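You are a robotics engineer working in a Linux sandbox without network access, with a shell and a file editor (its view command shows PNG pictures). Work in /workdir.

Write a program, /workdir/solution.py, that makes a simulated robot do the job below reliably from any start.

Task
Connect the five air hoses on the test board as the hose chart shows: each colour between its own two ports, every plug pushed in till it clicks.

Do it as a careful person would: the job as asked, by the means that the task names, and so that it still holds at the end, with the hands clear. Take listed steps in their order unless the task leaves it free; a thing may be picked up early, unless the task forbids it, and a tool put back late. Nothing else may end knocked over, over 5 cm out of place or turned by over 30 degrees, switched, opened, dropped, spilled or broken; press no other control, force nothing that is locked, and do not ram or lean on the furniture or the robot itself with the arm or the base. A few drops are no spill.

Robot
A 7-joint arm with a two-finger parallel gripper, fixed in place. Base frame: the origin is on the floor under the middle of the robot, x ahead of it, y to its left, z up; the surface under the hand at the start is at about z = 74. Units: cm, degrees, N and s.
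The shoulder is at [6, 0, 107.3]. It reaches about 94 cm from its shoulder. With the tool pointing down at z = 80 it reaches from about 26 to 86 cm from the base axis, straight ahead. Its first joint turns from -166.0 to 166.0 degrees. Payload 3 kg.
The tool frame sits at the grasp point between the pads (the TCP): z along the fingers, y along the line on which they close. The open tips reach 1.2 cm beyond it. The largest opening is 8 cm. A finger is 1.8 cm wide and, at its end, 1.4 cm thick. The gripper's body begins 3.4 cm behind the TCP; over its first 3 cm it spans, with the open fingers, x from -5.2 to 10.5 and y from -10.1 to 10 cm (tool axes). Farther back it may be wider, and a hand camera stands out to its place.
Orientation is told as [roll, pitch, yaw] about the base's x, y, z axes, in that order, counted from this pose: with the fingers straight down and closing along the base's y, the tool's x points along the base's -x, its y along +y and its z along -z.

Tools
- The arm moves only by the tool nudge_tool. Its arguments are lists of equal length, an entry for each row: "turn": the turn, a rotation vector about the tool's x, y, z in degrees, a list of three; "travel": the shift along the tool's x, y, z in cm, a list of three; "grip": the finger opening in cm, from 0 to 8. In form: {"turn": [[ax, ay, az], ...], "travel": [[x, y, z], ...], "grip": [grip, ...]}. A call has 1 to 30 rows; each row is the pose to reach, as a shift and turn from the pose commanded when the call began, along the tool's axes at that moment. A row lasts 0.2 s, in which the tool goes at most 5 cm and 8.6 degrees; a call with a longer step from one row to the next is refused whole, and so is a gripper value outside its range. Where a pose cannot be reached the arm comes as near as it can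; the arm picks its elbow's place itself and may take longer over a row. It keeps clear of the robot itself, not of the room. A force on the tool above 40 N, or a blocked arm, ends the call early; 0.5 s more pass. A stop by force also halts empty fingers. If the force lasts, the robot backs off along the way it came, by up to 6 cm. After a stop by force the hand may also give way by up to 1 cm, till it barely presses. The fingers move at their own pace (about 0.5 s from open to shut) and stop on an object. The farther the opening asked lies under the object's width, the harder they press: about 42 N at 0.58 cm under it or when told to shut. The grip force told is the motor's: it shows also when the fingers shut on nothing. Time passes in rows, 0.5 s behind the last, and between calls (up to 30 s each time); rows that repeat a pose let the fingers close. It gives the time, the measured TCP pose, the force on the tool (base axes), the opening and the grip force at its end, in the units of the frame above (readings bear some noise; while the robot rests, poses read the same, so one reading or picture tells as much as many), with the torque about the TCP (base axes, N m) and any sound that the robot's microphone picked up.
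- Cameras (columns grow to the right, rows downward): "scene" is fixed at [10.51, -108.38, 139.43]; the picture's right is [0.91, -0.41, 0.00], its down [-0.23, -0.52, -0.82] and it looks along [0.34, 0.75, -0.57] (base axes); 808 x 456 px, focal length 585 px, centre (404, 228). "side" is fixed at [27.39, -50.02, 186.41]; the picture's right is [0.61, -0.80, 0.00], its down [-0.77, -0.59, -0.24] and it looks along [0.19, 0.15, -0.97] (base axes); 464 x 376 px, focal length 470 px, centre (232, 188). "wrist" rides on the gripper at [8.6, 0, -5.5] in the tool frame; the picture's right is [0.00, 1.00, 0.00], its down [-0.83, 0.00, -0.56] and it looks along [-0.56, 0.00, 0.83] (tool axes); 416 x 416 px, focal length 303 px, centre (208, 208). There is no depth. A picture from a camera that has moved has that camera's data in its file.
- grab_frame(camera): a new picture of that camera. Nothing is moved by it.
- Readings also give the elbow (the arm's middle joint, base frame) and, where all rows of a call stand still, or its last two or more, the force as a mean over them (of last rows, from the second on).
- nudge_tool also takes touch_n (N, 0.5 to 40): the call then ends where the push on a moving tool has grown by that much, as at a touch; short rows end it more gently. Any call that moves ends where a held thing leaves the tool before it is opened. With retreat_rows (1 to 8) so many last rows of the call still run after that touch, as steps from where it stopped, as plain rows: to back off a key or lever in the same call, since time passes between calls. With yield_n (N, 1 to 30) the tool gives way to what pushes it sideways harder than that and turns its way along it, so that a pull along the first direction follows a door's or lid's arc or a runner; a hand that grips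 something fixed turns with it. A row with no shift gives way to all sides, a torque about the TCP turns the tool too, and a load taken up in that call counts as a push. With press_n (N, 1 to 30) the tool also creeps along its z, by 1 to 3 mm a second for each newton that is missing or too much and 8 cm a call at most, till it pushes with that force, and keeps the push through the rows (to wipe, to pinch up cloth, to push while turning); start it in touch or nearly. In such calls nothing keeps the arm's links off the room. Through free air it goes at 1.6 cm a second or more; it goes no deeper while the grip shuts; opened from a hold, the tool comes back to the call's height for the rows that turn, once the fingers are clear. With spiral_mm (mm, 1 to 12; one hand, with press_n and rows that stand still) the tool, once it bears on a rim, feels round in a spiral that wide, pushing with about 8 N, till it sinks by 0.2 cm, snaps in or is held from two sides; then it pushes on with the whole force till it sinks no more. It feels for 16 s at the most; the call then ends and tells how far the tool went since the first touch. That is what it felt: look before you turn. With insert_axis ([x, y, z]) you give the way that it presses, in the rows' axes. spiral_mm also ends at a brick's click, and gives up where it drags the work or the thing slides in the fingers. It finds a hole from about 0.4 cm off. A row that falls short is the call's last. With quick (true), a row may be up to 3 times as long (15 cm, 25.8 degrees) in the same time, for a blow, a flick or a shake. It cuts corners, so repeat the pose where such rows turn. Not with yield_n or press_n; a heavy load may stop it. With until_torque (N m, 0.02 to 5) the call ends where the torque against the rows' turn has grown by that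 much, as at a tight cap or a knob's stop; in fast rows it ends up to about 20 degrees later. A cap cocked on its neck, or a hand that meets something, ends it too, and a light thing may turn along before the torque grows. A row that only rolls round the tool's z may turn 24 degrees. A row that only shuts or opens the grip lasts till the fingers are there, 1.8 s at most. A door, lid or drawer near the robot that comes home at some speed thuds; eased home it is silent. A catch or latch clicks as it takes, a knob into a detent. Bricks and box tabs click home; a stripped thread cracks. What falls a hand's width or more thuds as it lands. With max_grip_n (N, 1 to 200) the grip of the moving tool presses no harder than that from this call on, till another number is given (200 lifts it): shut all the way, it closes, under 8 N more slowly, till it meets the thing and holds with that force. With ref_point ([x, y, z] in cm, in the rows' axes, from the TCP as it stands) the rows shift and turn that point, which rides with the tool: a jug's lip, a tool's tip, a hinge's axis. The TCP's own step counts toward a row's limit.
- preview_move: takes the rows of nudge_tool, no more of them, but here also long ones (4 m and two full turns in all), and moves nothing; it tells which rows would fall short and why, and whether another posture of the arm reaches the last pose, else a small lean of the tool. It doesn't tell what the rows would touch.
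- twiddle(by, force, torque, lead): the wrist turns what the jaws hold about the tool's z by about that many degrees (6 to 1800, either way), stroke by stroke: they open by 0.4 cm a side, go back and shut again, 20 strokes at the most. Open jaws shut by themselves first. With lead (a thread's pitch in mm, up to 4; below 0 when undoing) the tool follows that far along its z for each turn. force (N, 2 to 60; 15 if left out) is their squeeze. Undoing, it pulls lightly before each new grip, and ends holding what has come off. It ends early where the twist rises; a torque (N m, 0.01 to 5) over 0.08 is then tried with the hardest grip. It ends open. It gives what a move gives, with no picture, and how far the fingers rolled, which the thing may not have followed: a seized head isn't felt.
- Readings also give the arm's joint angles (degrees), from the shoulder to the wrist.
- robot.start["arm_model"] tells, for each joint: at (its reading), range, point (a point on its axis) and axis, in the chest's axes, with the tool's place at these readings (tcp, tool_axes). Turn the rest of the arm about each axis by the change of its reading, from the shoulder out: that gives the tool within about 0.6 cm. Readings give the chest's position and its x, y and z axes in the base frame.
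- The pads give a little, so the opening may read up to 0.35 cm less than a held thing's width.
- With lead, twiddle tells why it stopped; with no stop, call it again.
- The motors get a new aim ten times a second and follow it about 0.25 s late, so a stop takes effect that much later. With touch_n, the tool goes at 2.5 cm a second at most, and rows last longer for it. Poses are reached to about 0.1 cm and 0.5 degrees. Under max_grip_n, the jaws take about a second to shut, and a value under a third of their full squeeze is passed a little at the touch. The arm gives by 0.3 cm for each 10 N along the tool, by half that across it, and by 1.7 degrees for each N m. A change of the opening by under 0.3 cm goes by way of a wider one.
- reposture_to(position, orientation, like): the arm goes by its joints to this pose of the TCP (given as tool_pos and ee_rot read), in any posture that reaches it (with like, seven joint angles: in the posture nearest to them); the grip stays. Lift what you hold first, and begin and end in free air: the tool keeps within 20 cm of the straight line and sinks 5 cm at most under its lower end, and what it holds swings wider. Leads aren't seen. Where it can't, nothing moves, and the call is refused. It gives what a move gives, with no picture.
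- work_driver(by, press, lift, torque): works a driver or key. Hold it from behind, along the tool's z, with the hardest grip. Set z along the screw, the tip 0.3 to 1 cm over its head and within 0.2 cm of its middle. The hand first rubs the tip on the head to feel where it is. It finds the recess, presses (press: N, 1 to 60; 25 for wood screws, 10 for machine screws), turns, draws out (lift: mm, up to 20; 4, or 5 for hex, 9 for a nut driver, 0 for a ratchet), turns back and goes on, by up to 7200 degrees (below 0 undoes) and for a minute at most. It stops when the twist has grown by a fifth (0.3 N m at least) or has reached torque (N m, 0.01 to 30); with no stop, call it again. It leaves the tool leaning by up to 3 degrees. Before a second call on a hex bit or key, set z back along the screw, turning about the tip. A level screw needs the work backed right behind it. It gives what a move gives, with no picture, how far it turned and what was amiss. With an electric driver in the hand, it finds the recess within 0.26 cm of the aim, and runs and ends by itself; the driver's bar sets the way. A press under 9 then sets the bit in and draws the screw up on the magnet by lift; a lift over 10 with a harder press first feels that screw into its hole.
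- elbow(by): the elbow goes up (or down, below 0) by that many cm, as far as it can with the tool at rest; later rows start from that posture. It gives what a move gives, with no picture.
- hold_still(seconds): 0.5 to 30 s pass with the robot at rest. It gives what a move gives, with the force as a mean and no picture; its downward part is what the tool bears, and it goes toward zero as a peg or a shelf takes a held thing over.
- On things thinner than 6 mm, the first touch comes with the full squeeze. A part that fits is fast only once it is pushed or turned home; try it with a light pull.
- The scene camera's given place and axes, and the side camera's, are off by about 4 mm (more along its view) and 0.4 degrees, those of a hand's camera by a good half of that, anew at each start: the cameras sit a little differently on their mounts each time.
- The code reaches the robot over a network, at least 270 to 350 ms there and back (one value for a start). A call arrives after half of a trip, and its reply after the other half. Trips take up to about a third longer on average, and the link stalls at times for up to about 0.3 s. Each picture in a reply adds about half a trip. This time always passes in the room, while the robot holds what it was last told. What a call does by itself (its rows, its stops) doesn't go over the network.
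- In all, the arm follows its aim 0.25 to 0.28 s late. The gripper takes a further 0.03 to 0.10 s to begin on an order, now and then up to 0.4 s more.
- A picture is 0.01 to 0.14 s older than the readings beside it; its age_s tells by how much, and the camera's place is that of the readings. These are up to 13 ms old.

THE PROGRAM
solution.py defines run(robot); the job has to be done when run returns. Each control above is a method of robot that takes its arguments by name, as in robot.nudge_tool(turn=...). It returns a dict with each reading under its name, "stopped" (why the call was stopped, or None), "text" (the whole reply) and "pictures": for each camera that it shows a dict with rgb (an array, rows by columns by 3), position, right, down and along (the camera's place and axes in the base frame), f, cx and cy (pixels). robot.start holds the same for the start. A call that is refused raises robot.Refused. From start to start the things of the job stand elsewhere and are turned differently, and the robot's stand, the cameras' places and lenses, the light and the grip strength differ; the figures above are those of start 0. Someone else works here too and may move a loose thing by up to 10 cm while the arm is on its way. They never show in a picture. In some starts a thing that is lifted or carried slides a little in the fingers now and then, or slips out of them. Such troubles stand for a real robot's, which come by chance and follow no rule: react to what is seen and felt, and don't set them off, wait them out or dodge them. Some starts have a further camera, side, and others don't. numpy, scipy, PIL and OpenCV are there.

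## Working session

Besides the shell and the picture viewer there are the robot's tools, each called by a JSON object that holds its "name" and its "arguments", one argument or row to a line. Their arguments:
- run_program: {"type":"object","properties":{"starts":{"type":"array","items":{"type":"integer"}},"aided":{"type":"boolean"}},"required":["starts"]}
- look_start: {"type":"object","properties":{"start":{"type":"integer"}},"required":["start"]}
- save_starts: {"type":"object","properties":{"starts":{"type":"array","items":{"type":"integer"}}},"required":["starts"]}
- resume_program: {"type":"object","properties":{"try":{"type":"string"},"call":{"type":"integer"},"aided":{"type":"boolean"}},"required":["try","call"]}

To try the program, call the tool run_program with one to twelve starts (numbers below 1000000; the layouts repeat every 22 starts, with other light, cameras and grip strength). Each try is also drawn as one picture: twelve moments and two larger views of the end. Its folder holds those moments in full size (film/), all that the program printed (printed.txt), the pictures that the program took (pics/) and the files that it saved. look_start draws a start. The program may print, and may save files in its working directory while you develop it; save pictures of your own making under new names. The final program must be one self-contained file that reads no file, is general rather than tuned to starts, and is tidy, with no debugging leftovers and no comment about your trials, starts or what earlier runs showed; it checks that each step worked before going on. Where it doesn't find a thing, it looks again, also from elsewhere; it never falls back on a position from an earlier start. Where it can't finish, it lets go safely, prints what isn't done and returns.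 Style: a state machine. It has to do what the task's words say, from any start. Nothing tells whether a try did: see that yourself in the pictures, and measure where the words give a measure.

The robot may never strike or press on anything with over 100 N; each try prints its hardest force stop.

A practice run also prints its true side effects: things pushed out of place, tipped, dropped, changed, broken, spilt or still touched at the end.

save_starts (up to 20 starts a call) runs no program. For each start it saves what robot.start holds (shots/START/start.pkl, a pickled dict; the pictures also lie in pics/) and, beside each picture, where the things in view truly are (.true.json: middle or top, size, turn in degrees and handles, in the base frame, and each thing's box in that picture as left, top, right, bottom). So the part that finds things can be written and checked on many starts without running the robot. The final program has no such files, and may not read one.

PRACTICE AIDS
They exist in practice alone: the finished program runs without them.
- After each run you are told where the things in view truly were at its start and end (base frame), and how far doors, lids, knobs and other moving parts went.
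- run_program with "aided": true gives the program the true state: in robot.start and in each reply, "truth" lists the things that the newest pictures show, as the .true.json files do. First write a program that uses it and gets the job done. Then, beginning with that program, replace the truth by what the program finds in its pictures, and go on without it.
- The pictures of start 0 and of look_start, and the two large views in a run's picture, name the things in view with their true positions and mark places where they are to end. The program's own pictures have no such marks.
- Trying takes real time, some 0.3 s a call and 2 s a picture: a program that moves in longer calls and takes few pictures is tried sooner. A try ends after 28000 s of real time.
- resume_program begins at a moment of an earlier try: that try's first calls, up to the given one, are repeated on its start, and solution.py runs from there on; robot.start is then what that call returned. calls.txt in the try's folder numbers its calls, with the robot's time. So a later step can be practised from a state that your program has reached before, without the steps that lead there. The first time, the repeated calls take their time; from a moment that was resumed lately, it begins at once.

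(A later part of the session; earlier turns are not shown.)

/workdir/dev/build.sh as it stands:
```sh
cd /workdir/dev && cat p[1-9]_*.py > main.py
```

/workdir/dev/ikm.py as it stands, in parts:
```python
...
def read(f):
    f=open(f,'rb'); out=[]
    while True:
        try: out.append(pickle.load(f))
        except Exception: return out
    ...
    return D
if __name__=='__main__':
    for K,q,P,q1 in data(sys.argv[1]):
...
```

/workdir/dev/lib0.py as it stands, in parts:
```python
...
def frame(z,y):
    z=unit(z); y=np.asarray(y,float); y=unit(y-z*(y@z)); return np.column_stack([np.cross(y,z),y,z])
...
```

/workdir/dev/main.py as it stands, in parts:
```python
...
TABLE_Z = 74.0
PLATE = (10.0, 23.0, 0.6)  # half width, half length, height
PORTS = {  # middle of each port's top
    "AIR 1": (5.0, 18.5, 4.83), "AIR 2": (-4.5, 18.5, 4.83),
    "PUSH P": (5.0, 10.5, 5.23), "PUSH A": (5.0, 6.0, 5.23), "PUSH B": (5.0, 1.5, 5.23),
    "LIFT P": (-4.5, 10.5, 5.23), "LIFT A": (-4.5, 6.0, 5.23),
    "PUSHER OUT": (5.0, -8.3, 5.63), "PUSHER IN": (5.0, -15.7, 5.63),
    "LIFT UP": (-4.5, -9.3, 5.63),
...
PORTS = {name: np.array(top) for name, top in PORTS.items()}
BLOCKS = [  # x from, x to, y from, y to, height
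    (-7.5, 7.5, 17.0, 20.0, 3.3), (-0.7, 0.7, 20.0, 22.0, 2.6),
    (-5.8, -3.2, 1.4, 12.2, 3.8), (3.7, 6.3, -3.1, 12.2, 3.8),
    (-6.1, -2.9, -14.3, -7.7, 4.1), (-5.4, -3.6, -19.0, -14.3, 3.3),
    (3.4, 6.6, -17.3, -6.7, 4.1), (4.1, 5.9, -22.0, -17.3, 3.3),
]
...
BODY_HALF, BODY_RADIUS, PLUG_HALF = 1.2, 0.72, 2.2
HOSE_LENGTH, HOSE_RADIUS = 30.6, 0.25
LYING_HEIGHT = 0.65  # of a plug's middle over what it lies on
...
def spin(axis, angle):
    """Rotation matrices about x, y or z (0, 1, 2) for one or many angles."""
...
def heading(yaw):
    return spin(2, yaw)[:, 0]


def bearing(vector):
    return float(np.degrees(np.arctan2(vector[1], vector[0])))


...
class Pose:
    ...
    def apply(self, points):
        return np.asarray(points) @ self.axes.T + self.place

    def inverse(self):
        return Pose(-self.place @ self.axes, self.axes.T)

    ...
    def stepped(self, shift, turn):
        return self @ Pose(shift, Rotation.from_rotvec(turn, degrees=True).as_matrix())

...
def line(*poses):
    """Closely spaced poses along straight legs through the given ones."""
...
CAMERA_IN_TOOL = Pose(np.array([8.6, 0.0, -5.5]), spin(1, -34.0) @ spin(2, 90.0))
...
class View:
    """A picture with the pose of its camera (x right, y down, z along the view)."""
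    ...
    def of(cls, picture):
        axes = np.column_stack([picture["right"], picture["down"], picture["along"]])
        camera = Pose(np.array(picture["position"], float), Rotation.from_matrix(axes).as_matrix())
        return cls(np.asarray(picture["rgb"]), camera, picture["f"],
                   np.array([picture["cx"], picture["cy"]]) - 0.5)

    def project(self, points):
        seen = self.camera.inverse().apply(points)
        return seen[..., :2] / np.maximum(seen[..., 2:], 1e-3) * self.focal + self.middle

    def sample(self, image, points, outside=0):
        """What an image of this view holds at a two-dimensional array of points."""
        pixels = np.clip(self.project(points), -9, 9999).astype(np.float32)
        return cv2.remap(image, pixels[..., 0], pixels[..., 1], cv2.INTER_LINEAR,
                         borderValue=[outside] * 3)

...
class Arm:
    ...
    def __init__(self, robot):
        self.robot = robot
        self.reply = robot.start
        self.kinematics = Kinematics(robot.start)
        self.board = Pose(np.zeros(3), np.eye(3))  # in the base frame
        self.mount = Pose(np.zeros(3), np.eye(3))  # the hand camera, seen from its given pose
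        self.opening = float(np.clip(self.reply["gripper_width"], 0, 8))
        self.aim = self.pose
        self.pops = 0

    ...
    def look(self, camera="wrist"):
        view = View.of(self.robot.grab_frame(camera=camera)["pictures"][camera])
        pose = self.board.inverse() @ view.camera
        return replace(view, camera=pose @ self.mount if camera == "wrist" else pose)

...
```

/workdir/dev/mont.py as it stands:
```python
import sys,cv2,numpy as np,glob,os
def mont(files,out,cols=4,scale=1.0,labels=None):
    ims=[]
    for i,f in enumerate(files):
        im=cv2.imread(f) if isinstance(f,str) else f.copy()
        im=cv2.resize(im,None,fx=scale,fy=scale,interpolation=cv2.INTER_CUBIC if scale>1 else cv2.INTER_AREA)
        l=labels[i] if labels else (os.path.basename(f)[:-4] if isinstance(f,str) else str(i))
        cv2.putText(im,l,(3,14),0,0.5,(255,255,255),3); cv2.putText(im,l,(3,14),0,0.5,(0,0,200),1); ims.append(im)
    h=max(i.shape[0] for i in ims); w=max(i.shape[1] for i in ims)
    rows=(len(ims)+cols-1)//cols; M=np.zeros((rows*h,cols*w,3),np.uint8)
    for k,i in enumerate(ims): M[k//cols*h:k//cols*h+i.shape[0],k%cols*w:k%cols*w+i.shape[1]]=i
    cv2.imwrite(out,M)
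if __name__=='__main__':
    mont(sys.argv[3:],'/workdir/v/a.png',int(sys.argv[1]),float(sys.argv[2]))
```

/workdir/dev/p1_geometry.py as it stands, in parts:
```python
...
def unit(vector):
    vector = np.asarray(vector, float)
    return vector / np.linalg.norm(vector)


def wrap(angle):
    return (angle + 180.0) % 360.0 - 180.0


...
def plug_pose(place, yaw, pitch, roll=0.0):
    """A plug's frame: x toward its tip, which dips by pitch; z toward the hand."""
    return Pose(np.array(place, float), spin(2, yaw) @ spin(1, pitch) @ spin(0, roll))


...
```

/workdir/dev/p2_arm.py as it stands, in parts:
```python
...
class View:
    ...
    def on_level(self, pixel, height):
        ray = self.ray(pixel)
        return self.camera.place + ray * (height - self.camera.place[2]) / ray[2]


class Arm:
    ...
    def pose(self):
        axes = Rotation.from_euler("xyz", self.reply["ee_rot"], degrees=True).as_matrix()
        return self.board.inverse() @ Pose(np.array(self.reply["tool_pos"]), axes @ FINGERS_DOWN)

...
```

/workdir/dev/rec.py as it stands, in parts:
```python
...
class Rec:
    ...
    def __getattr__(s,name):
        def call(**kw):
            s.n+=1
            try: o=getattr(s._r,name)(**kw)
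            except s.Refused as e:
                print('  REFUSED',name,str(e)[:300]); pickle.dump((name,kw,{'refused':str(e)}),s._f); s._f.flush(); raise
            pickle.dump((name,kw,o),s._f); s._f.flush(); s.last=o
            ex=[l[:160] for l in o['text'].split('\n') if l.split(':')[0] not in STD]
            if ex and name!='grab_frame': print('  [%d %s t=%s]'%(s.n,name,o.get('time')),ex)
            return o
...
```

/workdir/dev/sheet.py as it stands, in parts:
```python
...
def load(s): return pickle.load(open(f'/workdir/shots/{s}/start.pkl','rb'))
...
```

View /workdir/v/a.png

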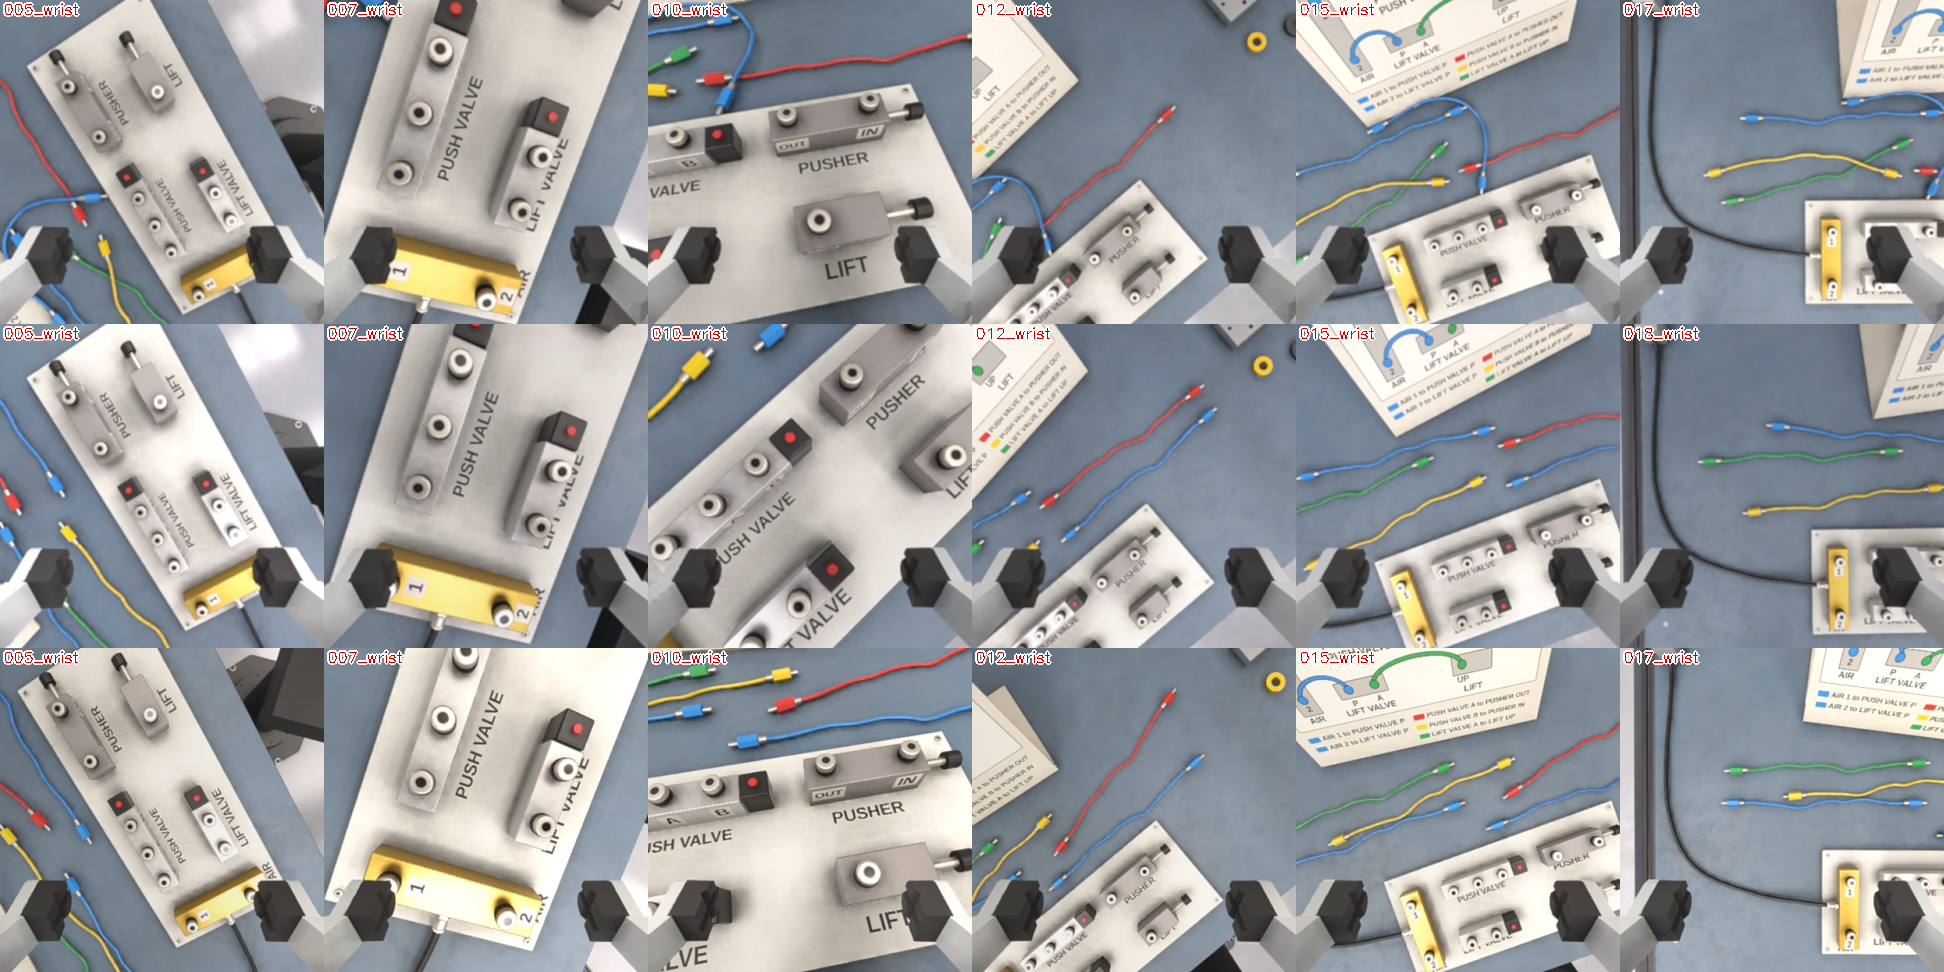

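```bash
cd /workdir/dev && cat > p3_board.py <<'E'
# -------------------------------------------------------- finding the board


def level_grid(xs, ys, height):
    """Points of a level plane; rows go with y and columns with x."""
    x, y = np.meshgrid(xs, ys)
    return np.stack([x, y, np.full(x.shape, float(height))], -1)


def ramp(value, zero, one):
    return np.clip((value - zero) / (one - zero), 0.0, 1.0)


def sight_board(view):
    """The board's rough pose in the view's frame, and a score: a white plate, gold at one end."""
    reach = np.arange(-95.0, 96.0)
    image = cv2.GaussianBlur(view.rgb, (0, 0), 1.2)
    low, high = (view.sample(image, level_grid(reach, reach, TABLE_Z + rise)).astype(np.float32)
                 for rise in (0.6, 3.2))
    grey = low.mean(2)
    table = ramp((low[..., 2] - low[..., 0]) / (grey + 10), 0.05, 0.2) * (grey > 30) * (grey < 190)
    plate = (ramp(grey, 120, 170) * (1 - table) - table).astype(np.float32)
    gold = (ramp((high[..., 0] - high[..., 2]) / (high.mean(2) + 10), 0.4, 0.7)
            * (high[..., 1] > 0.55 * high[..., 0])).astype(np.float32)
    around = level_grid(np.arange(-32, 33), np.arange(-32, 33), 0)
    best, board = -np.inf, None
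    for yaw in range(0, 360, 3):
        x, y, _ = np.moveaxis(around @ spin(2, yaw), -1, 0)
        edge = np.maximum(abs(x) - PLATE[0], abs(y) - PLATE[1])
        inside, outside, manifold = (
            (part / part.sum()).astype(np.float32) for part in
            ((edge < 0) & (edge > -2.5), (edge > 0) & (edge < 2.5),
             (abs(x + 0.5) < 7) & (abs(y - 18.5) < 1.6)))
        score = cv2.filter2D(plate, -1, (inside - outside) / 2) + cv2.filter2D(gold, -1, manifold)
        row, column = np.unravel_index(score.argmax(), score.shape)
        if score[row, column] > best:
            best = score[row, column]
            board = Pose(np.array([reach[column], reach[row], TABLE_Z]), spin(2, yaw))
    return board, best


def port_likeness(view, top, reach, cell):
    """How much each spot around top looks like a port: a dark disc in a pale ring."""
    rim = int(0.6 / cell)
    offsets = np.arange(-int(reach / cell) - rim, int(reach / cell) + rim + 1) * cell
    grey = cv2.cvtColor(view.rgb, cv2.COLOR_RGB2GRAY).astype(np.float32)
    patch = view.sample(grey, level_grid(offsets, offsets, 0) + top, outside=128)
    radius = np.hypot(*np.mgrid[-rim:rim + 1, -rim:rim + 1]) * cell
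    disc, ring = ramp(radius, 0.38, 0.28), ramp(abs(radius - 0.52), 0.12, 0.06)
    disc, ring = (np.float32(part / part.sum()) for part in (disc, ring))
    contrast = cv2.filter2D(patch, -1, ring - disc)
    spread = np.sqrt(np.maximum(
        cv2.filter2D(patch ** 2, -1, ring) - cv2.filter2D(patch, -1, ring) ** 2, 0))
    return ramp(contrast - spread, 0, 255)[rim:-rim, rim:-rim], offsets[rim:-rim]


def place_board(views):
    """The board's pose in the views' frame, to a few mm, from its pattern of ports."""
    cell, maps = 0.1, []
    for top in PORTS.values():
        found = [port_likeness(view, top, 8.0, cell)[0] for view in views]
        maps.append(sum(cv2.dilate(np.minimum(one, 0.3), np.ones((5, 5))) for one in found))
    best, board, half, middle = -1.0, None, 50, len(maps[0]) // 2
    for yaw in np.arange(-8, 8.1, 0.5):
        score = 0
        for top, likeness in zip(PORTS.values(), maps):
            x, y = middle + np.round((spin(2, yaw) @ top - top)[:2] / cell).astype(int)
            score = score + likeness[y - half:y + half + 1, x - half:x + half + 1]
        score = cv2.GaussianBlur(score, (0, 0), 1.5)
        if score.max() > best:
            best = score.max()
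            y, x = (np.array(np.unravel_index(score.argmax(), score.shape)) - half) * cell
            board = Pose(np.array([x, y, 0.0]), spin(2, yaw))
    return board


def calibrate(views):
    """Fits the board's pose and the hand camera's seat on its mount to the ports seen.

    Returns both as corrections, with the number of sightings that agree with them.
    """
    rough = place_board(views)

    def unpack(values):
        board = rough @ Pose(values[:3], spin(2, values[3]))
        return board, Pose(np.zeros(3), np.eye(3)).stepped(values[4:7], values[7:])

    def corrected(values):
        board, mount = unpack(values)
        return [replace(view, camera=board.inverse() @ view.camera @ mount) for view in views]

    def misses(values):
        now = corrected(values)
        pixels = [now[k].project(top) - pixel for k, top, pixel in sightings]
        return np.concatenate(pixels + [values[2:3] * 2, values[4:7], values[7:]])

    values, sightings = np.zeros(10), []
    for reach in (0.7, 0.4, 0.25):
        sightings = []
        for k, view in enumerate(corrected(values)):
            for top in PORTS.values():
                likeness, offsets = port_likeness(view, top, reach, 0.02)
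                y, x = np.unravel_index(likeness.argmax(), likeness.shape)
                if likeness[y, x] > 0.12 and 0 < min(x, y) and max(x, y) < len(offsets) - 1:
                    sightings.append((k, top, view.project(top + [offsets[x], offsets[y], 0])))
        if len(sightings) < 8:
            return (*unpack(values), 0)
        values = least_squares(misses, values, loss="cauchy", f_scale=0.5).x
    errors = np.linalg.norm(misses(values)[:2 * len(sightings)].reshape(-1, 2), axis=1)
    return (*unpack(values), int((errors < 0.8).sum()))


def plate_white(views):
    """The colour in which the camera shows the white plate."""
    spots = level_grid([-1.8, -1.2, 8.0, 9.0], np.arange(-20, 15, 1.0), PLATE[2])
    colours = np.vstack([view.sample(view.rgb, spots).reshape(-1, 3) for view in views])
    colours = colours[(colours.min(1) > 110) & (colours.max(1) < 252)]
    colours = colours[colours[:, 2] < 1.25 * colours[:, 0]]
    return np.median(colours, 0) if len(colours) else np.full(3, 200.0)


E
sh build.sh
cat > t3.py <<'E'
import rec,glob,time,pickle
from main import *
from ikm import read
def loadrun(f,n=6):
    L=read(f); S=L[0][2]
    board,score=sight_board(View.of(S['pictures']['scene']))
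    R=[o for nme,kw,o in L if nme=='grab_frame' and 'wrist' in o['pictures']]
    V=[View.of(o['pictures']['wrist']) for o in R]
    t=time.time()
    b,m,cnt=calibrate([replace(v,camera=board.inverse()@v.camera) for v in V[:n]]); board=board@b
    V=[replace(v,camera=board.inverse()@v.camera@m) for v in V]
    return L,R,V,board,m,(round(float(score),2),cnt,b.place.round(2),round(bearing(b.axes[:,0]),2),m.place.round(3),Rotation.from_matrix(m.axes).as_rotvec(degrees=True).round(2),round(time.time()-t,1))
if __name__=='__main__':
  for f in sorted(glob.glob('/workdir/runs/013*/rec.pkl')):
    L,R,V,board,m,info=loadrun(f); w=plate_white(V); print(f[14:26],board.place.round(2),round(bearing(board.axes[:,0]),2),info,w)
    cols={}
    for o,v in zip(R,V):
        for t in o['truth']:
            if 'plug' in t['name']:
                p=board.inverse().apply(t['centre']); px=v.project(p)
                if 10<px[0]<400 and 10<px[1]<280:
                    c=v.rgb[int(px[1]+.5)-1:int(px[1]+.5)+2,int(px[0]+.5)-1:int(px[0]+.5)+2].reshape(-1,3).mean(0); cols.setdefault(t['name'][:3],[]).append(c/w)
        c=v.sample(v.rgb,level_grid(np.arange(11,26.),np.arange(-40,40.),0)).reshape(-1,3); c=c[c.min(1)>0]
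        if len(c)>200: cols.setdefault('tab',[]).append(np.median(c,0)/w)
    print('   ',{k:np.median(v,0).round(2).tolist() for k,v in sorted(cols.items())})
E
python3 t3.py
```

```text
013_start10/ [29.5  41.5  74.03] 89.98 (1.37, 37, array([0.5 , 3.5 , 0.03]), -0.02, array([-0.084,  0.093,  0.05 ]), array([ 0.01,  0.1 , -0.14]), 1.3) [219. 218. 215.]
    {'blu': [0.43, 0.81, 1.18], 'gre': [0.37, 0.88, 0.53], 'red': [1.16, 0.41, 0.39], 'tab': [0.58, 0.66, 0.76], 'yel': [1.16, 1.08, 0.3]}
013_start11/ [ 36.5  -24.52  74.  ] 0.03 (1.12, 39, array([-0.5 ,  0.48, -0.  ]), 0.03, array([-0.013,  0.156,  0.042]), array([-0.2 , -0.04,  0.25]), 1.2) [203. 197. 191.]
    {'blu': [0.38, 0.8, 1.21], 'gre': [0.39, 0.86, 0.55], 'red': [1.14, 0.38, 0.37], 'tab': [0.57, 0.65, 0.75], 'yel': [1.21, 1.1, 0.32]}
013_start16/ [ 36.43 -34.38  73.95] -0.06 (1.51, 35, array([ 0.43,  1.62, -0.05]), -0.06, array([-0.027,  0.232,  0.263]), array([ 0.1 , -0.03,  0.02]), 1.2) [190. 188. 199.]
    {'blu': [0.42, 0.81, 1.22], 'gre': [0.38, 0.87, 0.53], 'red': [1.16, 0.39, 0.38], 'tab': [0.55, 0.64, 0.74], 'yel': [1.26, 1.09, 0.43]}
013_start19/ [29.47 41.44 73.97] 90.02 (1.46, 37, array([ 0.44,  1.53, -0.03]), 0.02, array([ 0.137,  0.04 , -0.327]), array([-0.02, -0.06,  0.25]), 1.3) [203. 197. 189.]
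    {'blu': [0.37, 0.77, 1.2], 'gre': [0.39, 0.88, 0.53], 'red': [1.11, 0.42, 0.41], 'tab': [0.57, 0.65, 0.75], 'yel': [1.24, 1.11, 0.37]}
013_start2/r [ 36.49 -19.56  73.9 ] 0.03 (1.52, 38, array([-0.51,  1.44, -0.1 ]), 0.03, array([-0.096, -0.146,  0.408]), array([ 0.05, -0.03,  0.04]), 1.2) [207. 199. 191.]
    {'blu': [0.35, 0.78, 1.19], 'gre': [0.41, 0.89, 0.55], 'red': [1.09, 0.37, 0.36], 'tab': [0.56, 0.64, 0.75], 'yel': [1.19, 1.05, 0.28]}
013_start3/r [29.05 36.68 74.1 ] 44.97 (1.49, 37, array([-0.2 , -1.67,  0.1 ]), -0.03, array([ 0.08 , -0.092,  0.11 ]), array([-0.14, -0.24,  0.  ]), 1.1) [221. 214. 201.]
    {'blu': [0.44, 0.79, 1.18], 'gre': [0.38, 0.9, 0.53], 'red': [1.01, 0.34, 0.31], 'tab': [0.56, 0.64, 0.74], 'yel': [1.13, 1.02, 0.36]}
```

```bash
cd /workdir/dev && sed -i 's/values\[2:3\] \* 2, /values[2:3] * 10, /' p3_board.py && cat > p4_plugs.py <<'E'
# -------------------------------------------------------- finding the plugs


def colour_maps(view, white):
    """For each pixel, how much it looks like each hose colour, and like the table."""
    red, green, blue = np.moveaxis(view.rgb / white, -1, 0).astype(np.float32)

    def over(one, other):
        return (one - other) / (one + other + 0.04)

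    return {
        "blue": ramp(over(blue, red), 0.24, 0.42) * ramp(over(blue, green), 0.0, 0.08),
        "green": ramp(over(green, blue), 0.0, 0.16) * ramp(over(green, red), 0.06, 0.18),
        "red": ramp(over(red, green), 0.15, 0.33),
        "yellow": (ramp(over(green, blue), 0.1, 0.34) * ramp(over(green, red), 0.12, 0.04)
                   * ramp(over(red, green), 0.24, 0.16)),
        "table": ((over(blue, red) > 0.07) & (over(blue, red) < 0.26) & (over(blue, green) > 0.01)
                  & (green > 0.22) & (green < 0.95)).astype(np.float32),
    }


def box_corners(xs, ys, zs):
    return np.array([(x, y, z) for x in xs for y in ys for z in zs], float)


def finger_corners(opening):
    """The corners of the two fingers, in the tool's frame."""
    half = opening / 2
    return [np.vstack([box_corners((-0.9, 0.9), (side * half, side * (half + 1.4)), (1.2,)),
                       box_corners((-1.1, 1.1), (side * half, side * (half + 2.7)), (-3.4,))])
            for side in (1, -1)]


class Sighting:
    """A hand-camera picture, sorted by colour, with the part that the fingers leave open."""

    def __init__(self, view, white, opening):
        self.view = view
        self.maps = colour_maps(view, white)
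        self.open = np.ones(view.rgb.shape[:2], np.float32)
        for corners in finger_corners(opening):
            self.hide(replace(view, camera=CAMERA_IN_TOOL).project(corners), 9)
        x0, x1, y0, y1, height = BLOCKS[0]
        manifold = box_corners((x0, x1), (y0, y1), (PLATE[2], height))
        if (view.camera.inverse().apply(manifold)[:, 2] > 1).all():
            self.maps["yellow"] *= 1 - self.outline(view.project(manifold), 5)

    def outline(self, pixels, border):
        mask = np.zeros(self.view.rgb.shape[:2], np.uint8)
        hull = cv2.convexHull(np.round(np.clip(pixels, -9999, 9999)).astype(np.int32))
        cv2.fillConvexPoly(mask, hull, 1)
        cv2.polylines(mask, [hull], True, 1, 2 * border)
        return mask

    def hide(self, pixels, border):
        self.open *= 1 - self.outline(pixels, border)

    def at(self, image, points):
        """Smoothly interpolated values of an image at points of any shape."""
        pixels = self.view.project(points)
        return ndimage.map_coordinates(image, [pixels[..., 1], pixels[..., 0]], order=1)


@dataclass
class Plug:
    colour: str
    place: np.ndarray
    yaw: float
    pitch: float
    match: float = 0.0

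    @property
    def axis(self):
        return plug_pose(self.place, self.yaw, self.pitch).axes[:, 0]

    def __str__(self):
        return "%s plug at %s" % (self.colour, np.round(self.place, 1))


STENCIL_ALONG, STENCIL_ACROSS = (grid.ravel() for grid in np.meshgrid(
    np.arange(-3.6, 2.41, 0.1), np.arange(-1.1, 1.11, 0.1)))


def stencil(plug, sighting):
    """Points across a plug as a camera sees it, and the colour that it should show there."""
    along, across = STENCIL_ALONG, abs(STENCIL_ACROSS)
    ray = plug.place - sighting.view.camera.place
    soft = 0.06 + 0.9 * np.linalg.norm(ray) / sighting.view.focal
    lean = np.clip(unit(ray) @ plug.axis, -0.9, 0.9)
    bulge = abs(lean) / np.sqrt(1 - lean ** 2)
    points = (plug.place + np.outer(along, plug.axis)
              + np.outer(STENCIL_ACROSS, unit(np.cross(plug.axis, ray))))

    def inside(radius, start, end):
        cap = bulge * np.sqrt(np.maximum(radius ** 2 - across ** 2, 0))
        depth = np.minimum(radius - across, np.minimum(along - start, end - along) + cap)
        return ramp(depth, -soft, soft)

    if lean > 0:
        metal = inside(0.38, -PLUG_HALF, -BODY_HALF)
    else:
        metal = inside(0.3, BODY_HALF, PLUG_HALF)
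    body = inside(BODY_RADIUS, -BODY_HALF, BODY_HALF) * (1 - metal)
    return points, np.maximum(body, inside(HOSE_RADIUS, -9.0, -PLUG_HALF))


def stencil_weights(plug, sightings):
    """How far each stencil point counts in each sighting that shows the plug."""
    weights = []
    for sighting in sightings:
        weight = sighting.at(sighting.open, stencil(plug, sighting)[0])
        if weight[STENCIL_ALONG > -BODY_HALF].mean() > 0.6:
            weights.append((sighting, weight * np.where(STENCIL_ALONG < -2.8, 0.6, 1.0)))
    return weights


def stencil_misses(plug, weights):
    misses = []
    for sighting, weight in weights:
        points, expected = stencil(plug, sighting)
        misses.append(weight * (sighting.at(sighting.maps[plug.colour], points) - expected))
    return np.concatenate(misses)


def rate_plug(plug, sightings):
    """1 where the pictures show just this plug, about 0 where they show none."""
    weights = stencil_weights(plug, sightings)
    if not weights:
        return 0.0
    blank = sum(((weight * stencil(plug, sighting)[1]) ** 2).sum() for sighting, weight in weights)
    return float(1 - (stencil_misses(plug, weights) ** 2).sum() / blank)


def fit_plug(plug, sightings, doubts):
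    """Moves a plug to where it suits the pictures; doubts(plug) tells what else speaks against a pose."""
    weights = stencil_weights(plug, sightings)
    if not weights:
        return replace(plug, match=0.0)

    def moved(values):
        change = values - 1
        return replace(plug, place=plug.place + change[:3], yaw=plug.yaw + 30 * change[3],
                       pitch=plug.pitch + 30 * change[4])

    def misses(values):
        return np.append(stencil_misses(moved(values), weights), doubts(moved(values)))

    best = moved(least_squares(misses, np.ones(5), diff_step=0.01, max_nfev=15, xtol=2e-3).x)
    return replace(best, yaw=wrap(best.yaw), match=rate_plug(best, sightings))


def resting_height(plug):
    """The height of the middle of a plug that touches the table or the plate."""
    sin, cos = abs(np.sin(np.radians(plug.pitch))), np.cos(np.radians(plug.pitch))
    on_plate = abs(plug.place[0]) < PLATE[0] and abs(plug.place[1]) < PLATE[1]
    return on_plate * PLATE[2] + max(LYING_HEIGHT * cos + BODY_HALF * sin,
                                     0.3 * cos + PLUG_HALF * sin)


def resting_doubts(plug):
    gap = plug.place[2] - resting_height(plug)
    return np.array([1.5 * np.arctan(gap / 0.3) + 5 * min(gap, 0), plug.pitch / 25])


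def blobs(sighting, colour):
    """The pixels and directions of patches of a colour that are as wide as a plug's body."""
    view = sighting.view
    mask = cv2.morphologyEx((sighting.maps[colour] > 0.4).astype(np.uint8), cv2.MORPH_CLOSE,
                            np.ones((2, 2), np.uint8))
    depth = cv2.distanceTransform(mask, cv2.DIST_L2, cv2.DIST_MASK_PRECISE)
    pixels_per_cm = view.focal / (view.camera.place[2] - LYING_HEIGHT)
    labels, count = ndimage.label(depth > 0.3 + 0.36 * pixels_per_cm)
    for label in range(1, count + 1):
        pixels = np.argwhere(labels == label)[:, ::-1].astype(float)
        if 0.3 < len(pixels) / pixels_per_cm ** 2 < 5:
            middle = pixels.mean(0)
            yield middle, np.linalg.svd(pixels - middle, full_matrices=False)[2][0]


def find_plugs(sightings, colour, wanted=lambda place: True):
    """The loose plugs of a colour that the sightings show, best match first."""
    found = []
    for sighting in sightings:
        view = sighting.view
        for pixel, direction in blobs(sighting, colour):
            ray = unit(view.ray(pixel))
            if ray[2] > -0.4 or not wanted(view.on_level(pixel, LYING_HEIGHT)) or any(
                    np.linalg.norm(np.cross(plug.place - view.camera.place, ray)) < 0.7
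                    for plug in found):
                continue
            yaw = bearing(view.on_level(pixel + direction, 0) - view.on_level(pixel, 0))
            guesses = [Plug(colour, view.on_level(pixel, height), yaw + turn, pitch)
                       for height, pitch in ((0.65, 0), (1.1, 20), (1.7, 35), (2.6, 20), (4.5, 0))
                       for turn in (0, 180)]
            guess = max(guesses, key=lambda plug: rate_plug(plug, sightings) - 0.03 * plug.place[2])
            fits = [fit_plug(plug, sightings, resting_doubts)
                    for plug in (guess, replace(guess, yaw=guess.yaw + 180, pitch=0))]
            best = max(fits, key=lambda plug: plug.match)
            if best.match > 0.55 and wanted(best.place) and all(
                    np.linalg.norm(plug.place - best.place) > 1 for plug in found):
                found.append(best)
    return sorted(found, key=lambda plug: -plug.match)


E
sh build.sh
cat > t4.py <<'E'
from t3 import *
from mont import mont
ims=[]
for f in sorted(glob.glob('/workdir/runs/013*/rec.pkl')):
    L,R,V,board,m,info=loadrun(f); w=plate_white(V); S=[Sighting(v,w,8) for v in V]
    T={tuple(t['centre']):t for o in R for t in o['truth'] if 'plug' in t['name']}
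    t0=time.time(); print(f[14:26])
    for c in ('blue','green','red','yellow'):
        P=find_plugs(S[3:],c,lambda p:p[0]<33 and abs(p[1])<52)
        for p in P:
            t=min(T.values(),key=lambda t:np.linalg.norm(board.inverse().apply(t['centre'])-p.place))
            e=p.place-board.inverse().apply(t['centre'])
            print('  ',c,p.place.round(1),'err',e.round(2),round(p.yaw),round(wrap(2*(p.yaw+bearing(board.axes[:,0])-t['yaw']-90))/2),round(p.pitch),round(p.match,2))
    print(time.time()-t0)
    s=S[4]; im=np.zeros((416,416,3))
    for c,col in dict(blue=(255,100,0),green=(0,255,0),red=(0,0,255),yellow=(0,255,255),table=(60,60,60)).items(): im+=s.maps[c][...,None]*col
    im+=(1-s.open)[...,None]*(60,0,60); ims.append(np.clip(im,0,255).astype('u1'))
mont(ims,'../v/a.png',3,1.2)
E
python3 t4.py
```

```text
013_start10/
   blue [18.1 38.7  0.9] err [ 0.   -0.1   0.34] 94 2 -16 0.96
   blue [19.1  4.2  0.6] err [-0.11  0.06 -0.08] -90 4 4 0.95
   blue [15.7 -9.9  0.6] err [-0.04 -0.13  0.04] 79 0 6 0.93
   blue [  9.  -43.7   0.7] err [0.05 0.19 0.13] -103 -2 3 0.93
   green [32.7 39.2  0.6] err [-0.06 -0.04  0.03] 74 0 0 0.97
   green [23.4  5.8  0.6] err [ 0.01  0.1  -0.02] 81 7 0 0.83
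   red [ 19.2 -40.1   0.9] err [-0.08  0.11  0.31] -106 -4 -13 0.97
   red [26.4 -6.3  0.6] err [-0.08 -0.07 -0.03] 78 0 0 0.96
   yellow [14.3 31.7  0.8] err [ 0.03 -0.04  0.22] 103 2 -8 0.97
   yellow [21.4 -2.2  0.6] err [-0.01  0.1  -0.02] -78 0 1 0.96
0.7925586700439453
013_start11/
   blue [ 15.2 -42.6   1.1] err [-0.01  0.21  0.48] -92 -2 -23 0.93
   blue [26.3 -5.3  0.7] err [-0.05  0.13  0.1 ] -93 3 9 0.92
   blue [29.9 29.1  0.7] err [-0.04 -0.15  0.07] 86 2 -1 0.92
   blue [15.  -8.1  0.6] err [-0.02 -0.15  0.05] 90 0 9 0.92
   green [23.3 42.1  0.9] err [-0.08 -0.18  0.33] 94 2 -16 0.97
   green [24.8  7.6  0.6] err [ 0.01  0.11 -0.03] -89 -1 2 0.96
   red [22.4 -9.2  0.6] err [-0.02 -0.1   0.01] 85 -1 4 0.95
   red [ 20.2 -43.6   0.7] err [-0.06  0.21  0.14] -94 0 3 0.94
   yellow [13.7 33.8  0.8] err [ 0.06 -0.14  0.19] 97 0 -9 0.96
   yellow [17.7 -0.6  0.8] err [ 0.   -0.    0.21] 89 -8 13 0.83
0.8218255043029785
013_start16/
   blue [14.4 -8.2  0.6] err [-0.17 -0.02  0.01] 78 -1 2 0.95
   blue [  7.5 -41.9   0.8] err [-0.1   0.36  0.21] -103 -2 5 0.93
   blue [18.1  2.2  0.6] err [-0.04  0.23 -0.02] -90 1 6 0.93
   blue [19.3 36.7  0.7] err [-0.02 -0.09  0.07] 90 2 3 0.93
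   green [28.  35.6  0.9] err [-0.13 -0.04  0.3 ] 85 3 -15 0.98
   green [23.4  1.3  0.6] err [-0.09  0.2   0.  ] -98 0 3 0.96
   red [ 11.9 -39.1   0.8] err [-0.1   0.29  0.17] -106 0 4 0.95
   red [21.2 -5.8  0.7] err [-0.15  0.06  0.05] 75 1 -4 0.94
   yellow [14.9 10.2  0.6] err [-0.04  0.2   0.01] -92 1 7 0.95
   yellow [16.8 44.7  0.7] err [ 0.02 -0.05  0.03] 89 2 2 0.94
0.8111720085144043
013_start19/
   blue [26.  33.2  0.7] err [-0.07 -0.09  0.11] 93 2 -6 0.95
   blue [12.2 -1.5  0.8] err [ 0.01 -0.03  0.01] 154 -2 4 0.93
   blue [29.  13.7  0.7] err [-0.17 -0.09 -0.06] 98 0 4 0.92
   blue [26.7 -1.3  0.7] err [-0.12  0.18  0.04] -86 1 6 0.76
   green [10.  37.   0.7] err [-0.02 -0.06  0.09] 98 -1 -3 0.97
   green [20.8  4.2  0.6] err [-0.14  0.05 -0.04] -68 -2 0 0.96
   red [ 16.2 -34.9   0.9] err [-0.1   0.16  0.29] -90 -1 -13 0.97
   red [15.6 -0.3  0.7] err [-0.08 -0.15  0.07] 87 0 2 0.88
   yellow [15.2  6.5  0.6] err [-0.05  0.16 -0.11] -106 -1 2 0.95
   yellow [15.5 40.4  0.9] err [-0.04 -0.12  0.19] 107 2 -16 0.95
1.1837153434753418
013_start2/r
   blue [  7.  -39.7   1. ] err [0.05 0.17 0.37] -103 -1 -20 0.95
   blue [29.   8.   0.6] err [-0.13 -0.04 -0.1 ] -45 3 1 0.95
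   blue [14.3 -6.   0.6] err [-0.02 -0.15 -0.02] 78 0 5 0.94
   blue [17.6 39.2  0.9] err [-0.05 -0.25  0.27] 92 2 -14 0.92
   green [22.  43.8  0.7] err [-0.04 -0.2   0.04] 90 0 -2 0.96
   green [22.3  9.1  0.6] err [-0.06 -0.05 -0.09] 85 -1 -1 0.85
   red [21.6 -6.6  0.6] err [-0.07 -0.13 -0.01] 85 -1 2 0.96
   red [ 18.9 -41.    0.7] err [-0.06  0.11  0.08] -96 -2 -3 0.96
   yellow [12.7 34.   0.9] err [ 0.06 -0.19  0.21] 101 1 -9 0.98
   yellow [18.5 -0.   0.6] err [-0.04  0.1  -0.02] -82 1 2 0.96
0.768000602722168
013_start3/r
   blue [ 13.7 -35.6   0.9] err [-0.03  0.01  0.4 ] -90 -1 -17 0.95
   blue [19.1 40.   0.9] err [ 0.   -0.18  0.32] 93 2 -12 0.94
   blue [12.9 -1.1  0.6] err [-0.02 -0.19  0.06] 91 0 7 0.91
   blue [19.2  5.4  0.8] err [ 0.03 -0.07  0.22] -122 -32 0 0.63
   green [25.2 39.5  0.8] err [-0.06 -0.19  0.25] 93 1 -8 0.98
   green [26.6  5.   0.6] err [-0.01  0.03  0.08] -88 0 5 0.96
   red [17.8 -6.   0.6] err [ 0.04 -0.22  0.06] 103 -1 3 0.96
   red [ 26.1 -39.5   0.7] err [-0.02  0.03  0.13] -77 -1 1 0.95
   yellow [23.5 -6.2  0.6] err [-0.08  0.    0.07] -83 2 3 0.96
   yellow [20.4 28.2  0.6] err [-0.  -0.2  0.1] 97 2 3 0.94
0.7396714687347412
```

View /workdir/v/a.png

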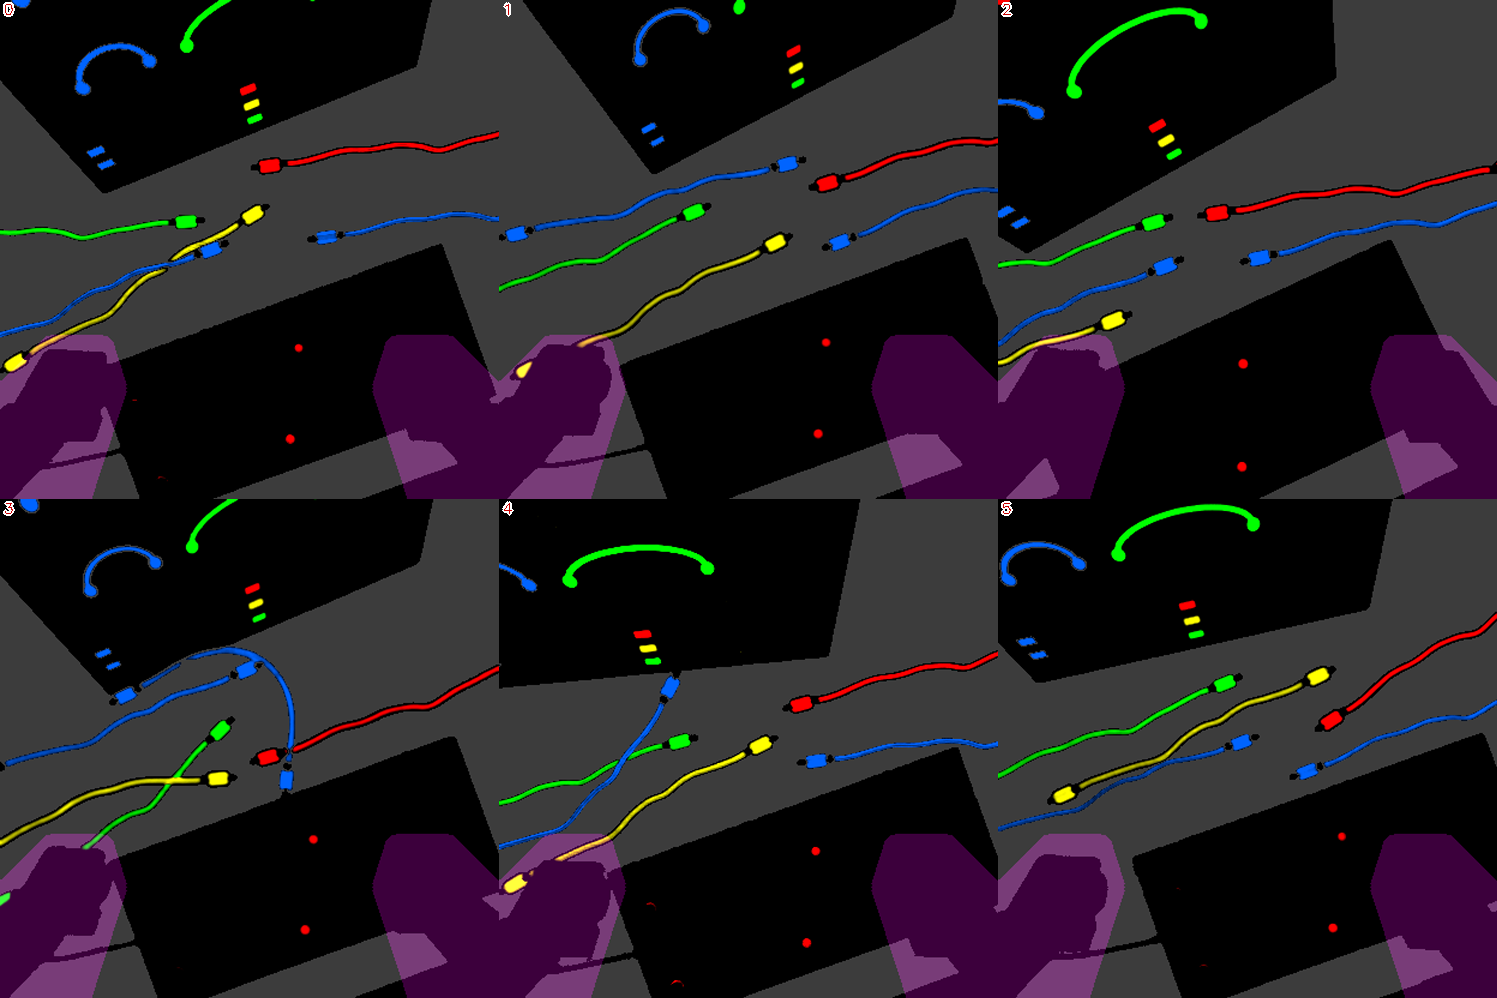

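```bash
cd /workdir/dev && python3 - <<'E'
import pickle,glob,json
from main import *
from mont import mont
ims=[]
for run in (5,9,10):
    log=pickle.load(open(glob.glob('/workdir/runs/%03d_*/log.pkl'%run)[0],'rb'))
    for l in log:
        if l[1]!='wrist': continue
        v=View.of(l[2])
        if v.camera.place[2]>92 or v.camera.axes[2,2]>-0.9: continue
        S=Sighting(replace(v,camera=Pose(v.camera.place-[0,0,74],v.camera.axes)),np.array([210,210,210.]),l[3]['gripper_width'])
        for c in ('blue','yellow','green'):
          for p in find_plugs([S],c)[:1]:
            print(run,v.camera.place,p,round(p.yaw),round(p.pitch),round(p.match,2))
            k=70; s,t=np.meshgrid(np.arange(-4,3,1/k),np.arange(-1.3,1.3,1/k)); P=S.view.on_level(S.view.project(p.place),0.7)+s[...,None]*heading(p.yaw)+t[...,None]*heading(p.yaw+90)
            im=S.view.sample(S.view.rgb,P)[...,::-1].copy(); m=(S.view.sample(S.maps[c],P)*255).astype('u1')[...,None].repeat(3,2)
            im=np.vstack([im,m])
            for x in np.arange(-4,3,.2): cv2.line(im,(int((x+4)*k),160),(int((x+4)*k),200 if abs(x-round(x))<.01 else 175),(0,0,255))
            ims.append(im)
mont(ims[:6],'../v/a.png',3,1)
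E
```

```text
5 [49.11 13.22 91.59] yellow plug at [49.2 12.1  0.9] 91 6 0.96
5 [49.12 13.3  85.55] yellow plug at [49.2 12.2  0.7] 90 1 0.97
5 [49.18 13.26 85.55] blue plug at [55.4 10.3  0.7] 86 0 0.93
9 [55.59 11.26 90.93] blue plug at [55.6 10.2  0.7] 91 2 0.97
9 [55.59 11.26 90.93] yellow plug at [49.4 12.1  0.7] 91 1 0.98
9 [55.59 11.26 90.93] green plug at [63.5 11.6  0.5] 86 0 0.96
10 [55.59 11.26 90.93] blue plug at [55.6 10.2  0.7] 91 3 0.97
10 [55.59 11.26 90.93] yellow plug at [49.4 12.1  0.8] 91 2 0.98
10 [55.59 11.26 90.93] green plug at [63.5 11.6  0.5] 86 0 0.96
10 [ 30.72 -66.63  90.9 ] blue plug at [ 31.3 -65.6   0.8] -78 13 0.96
```

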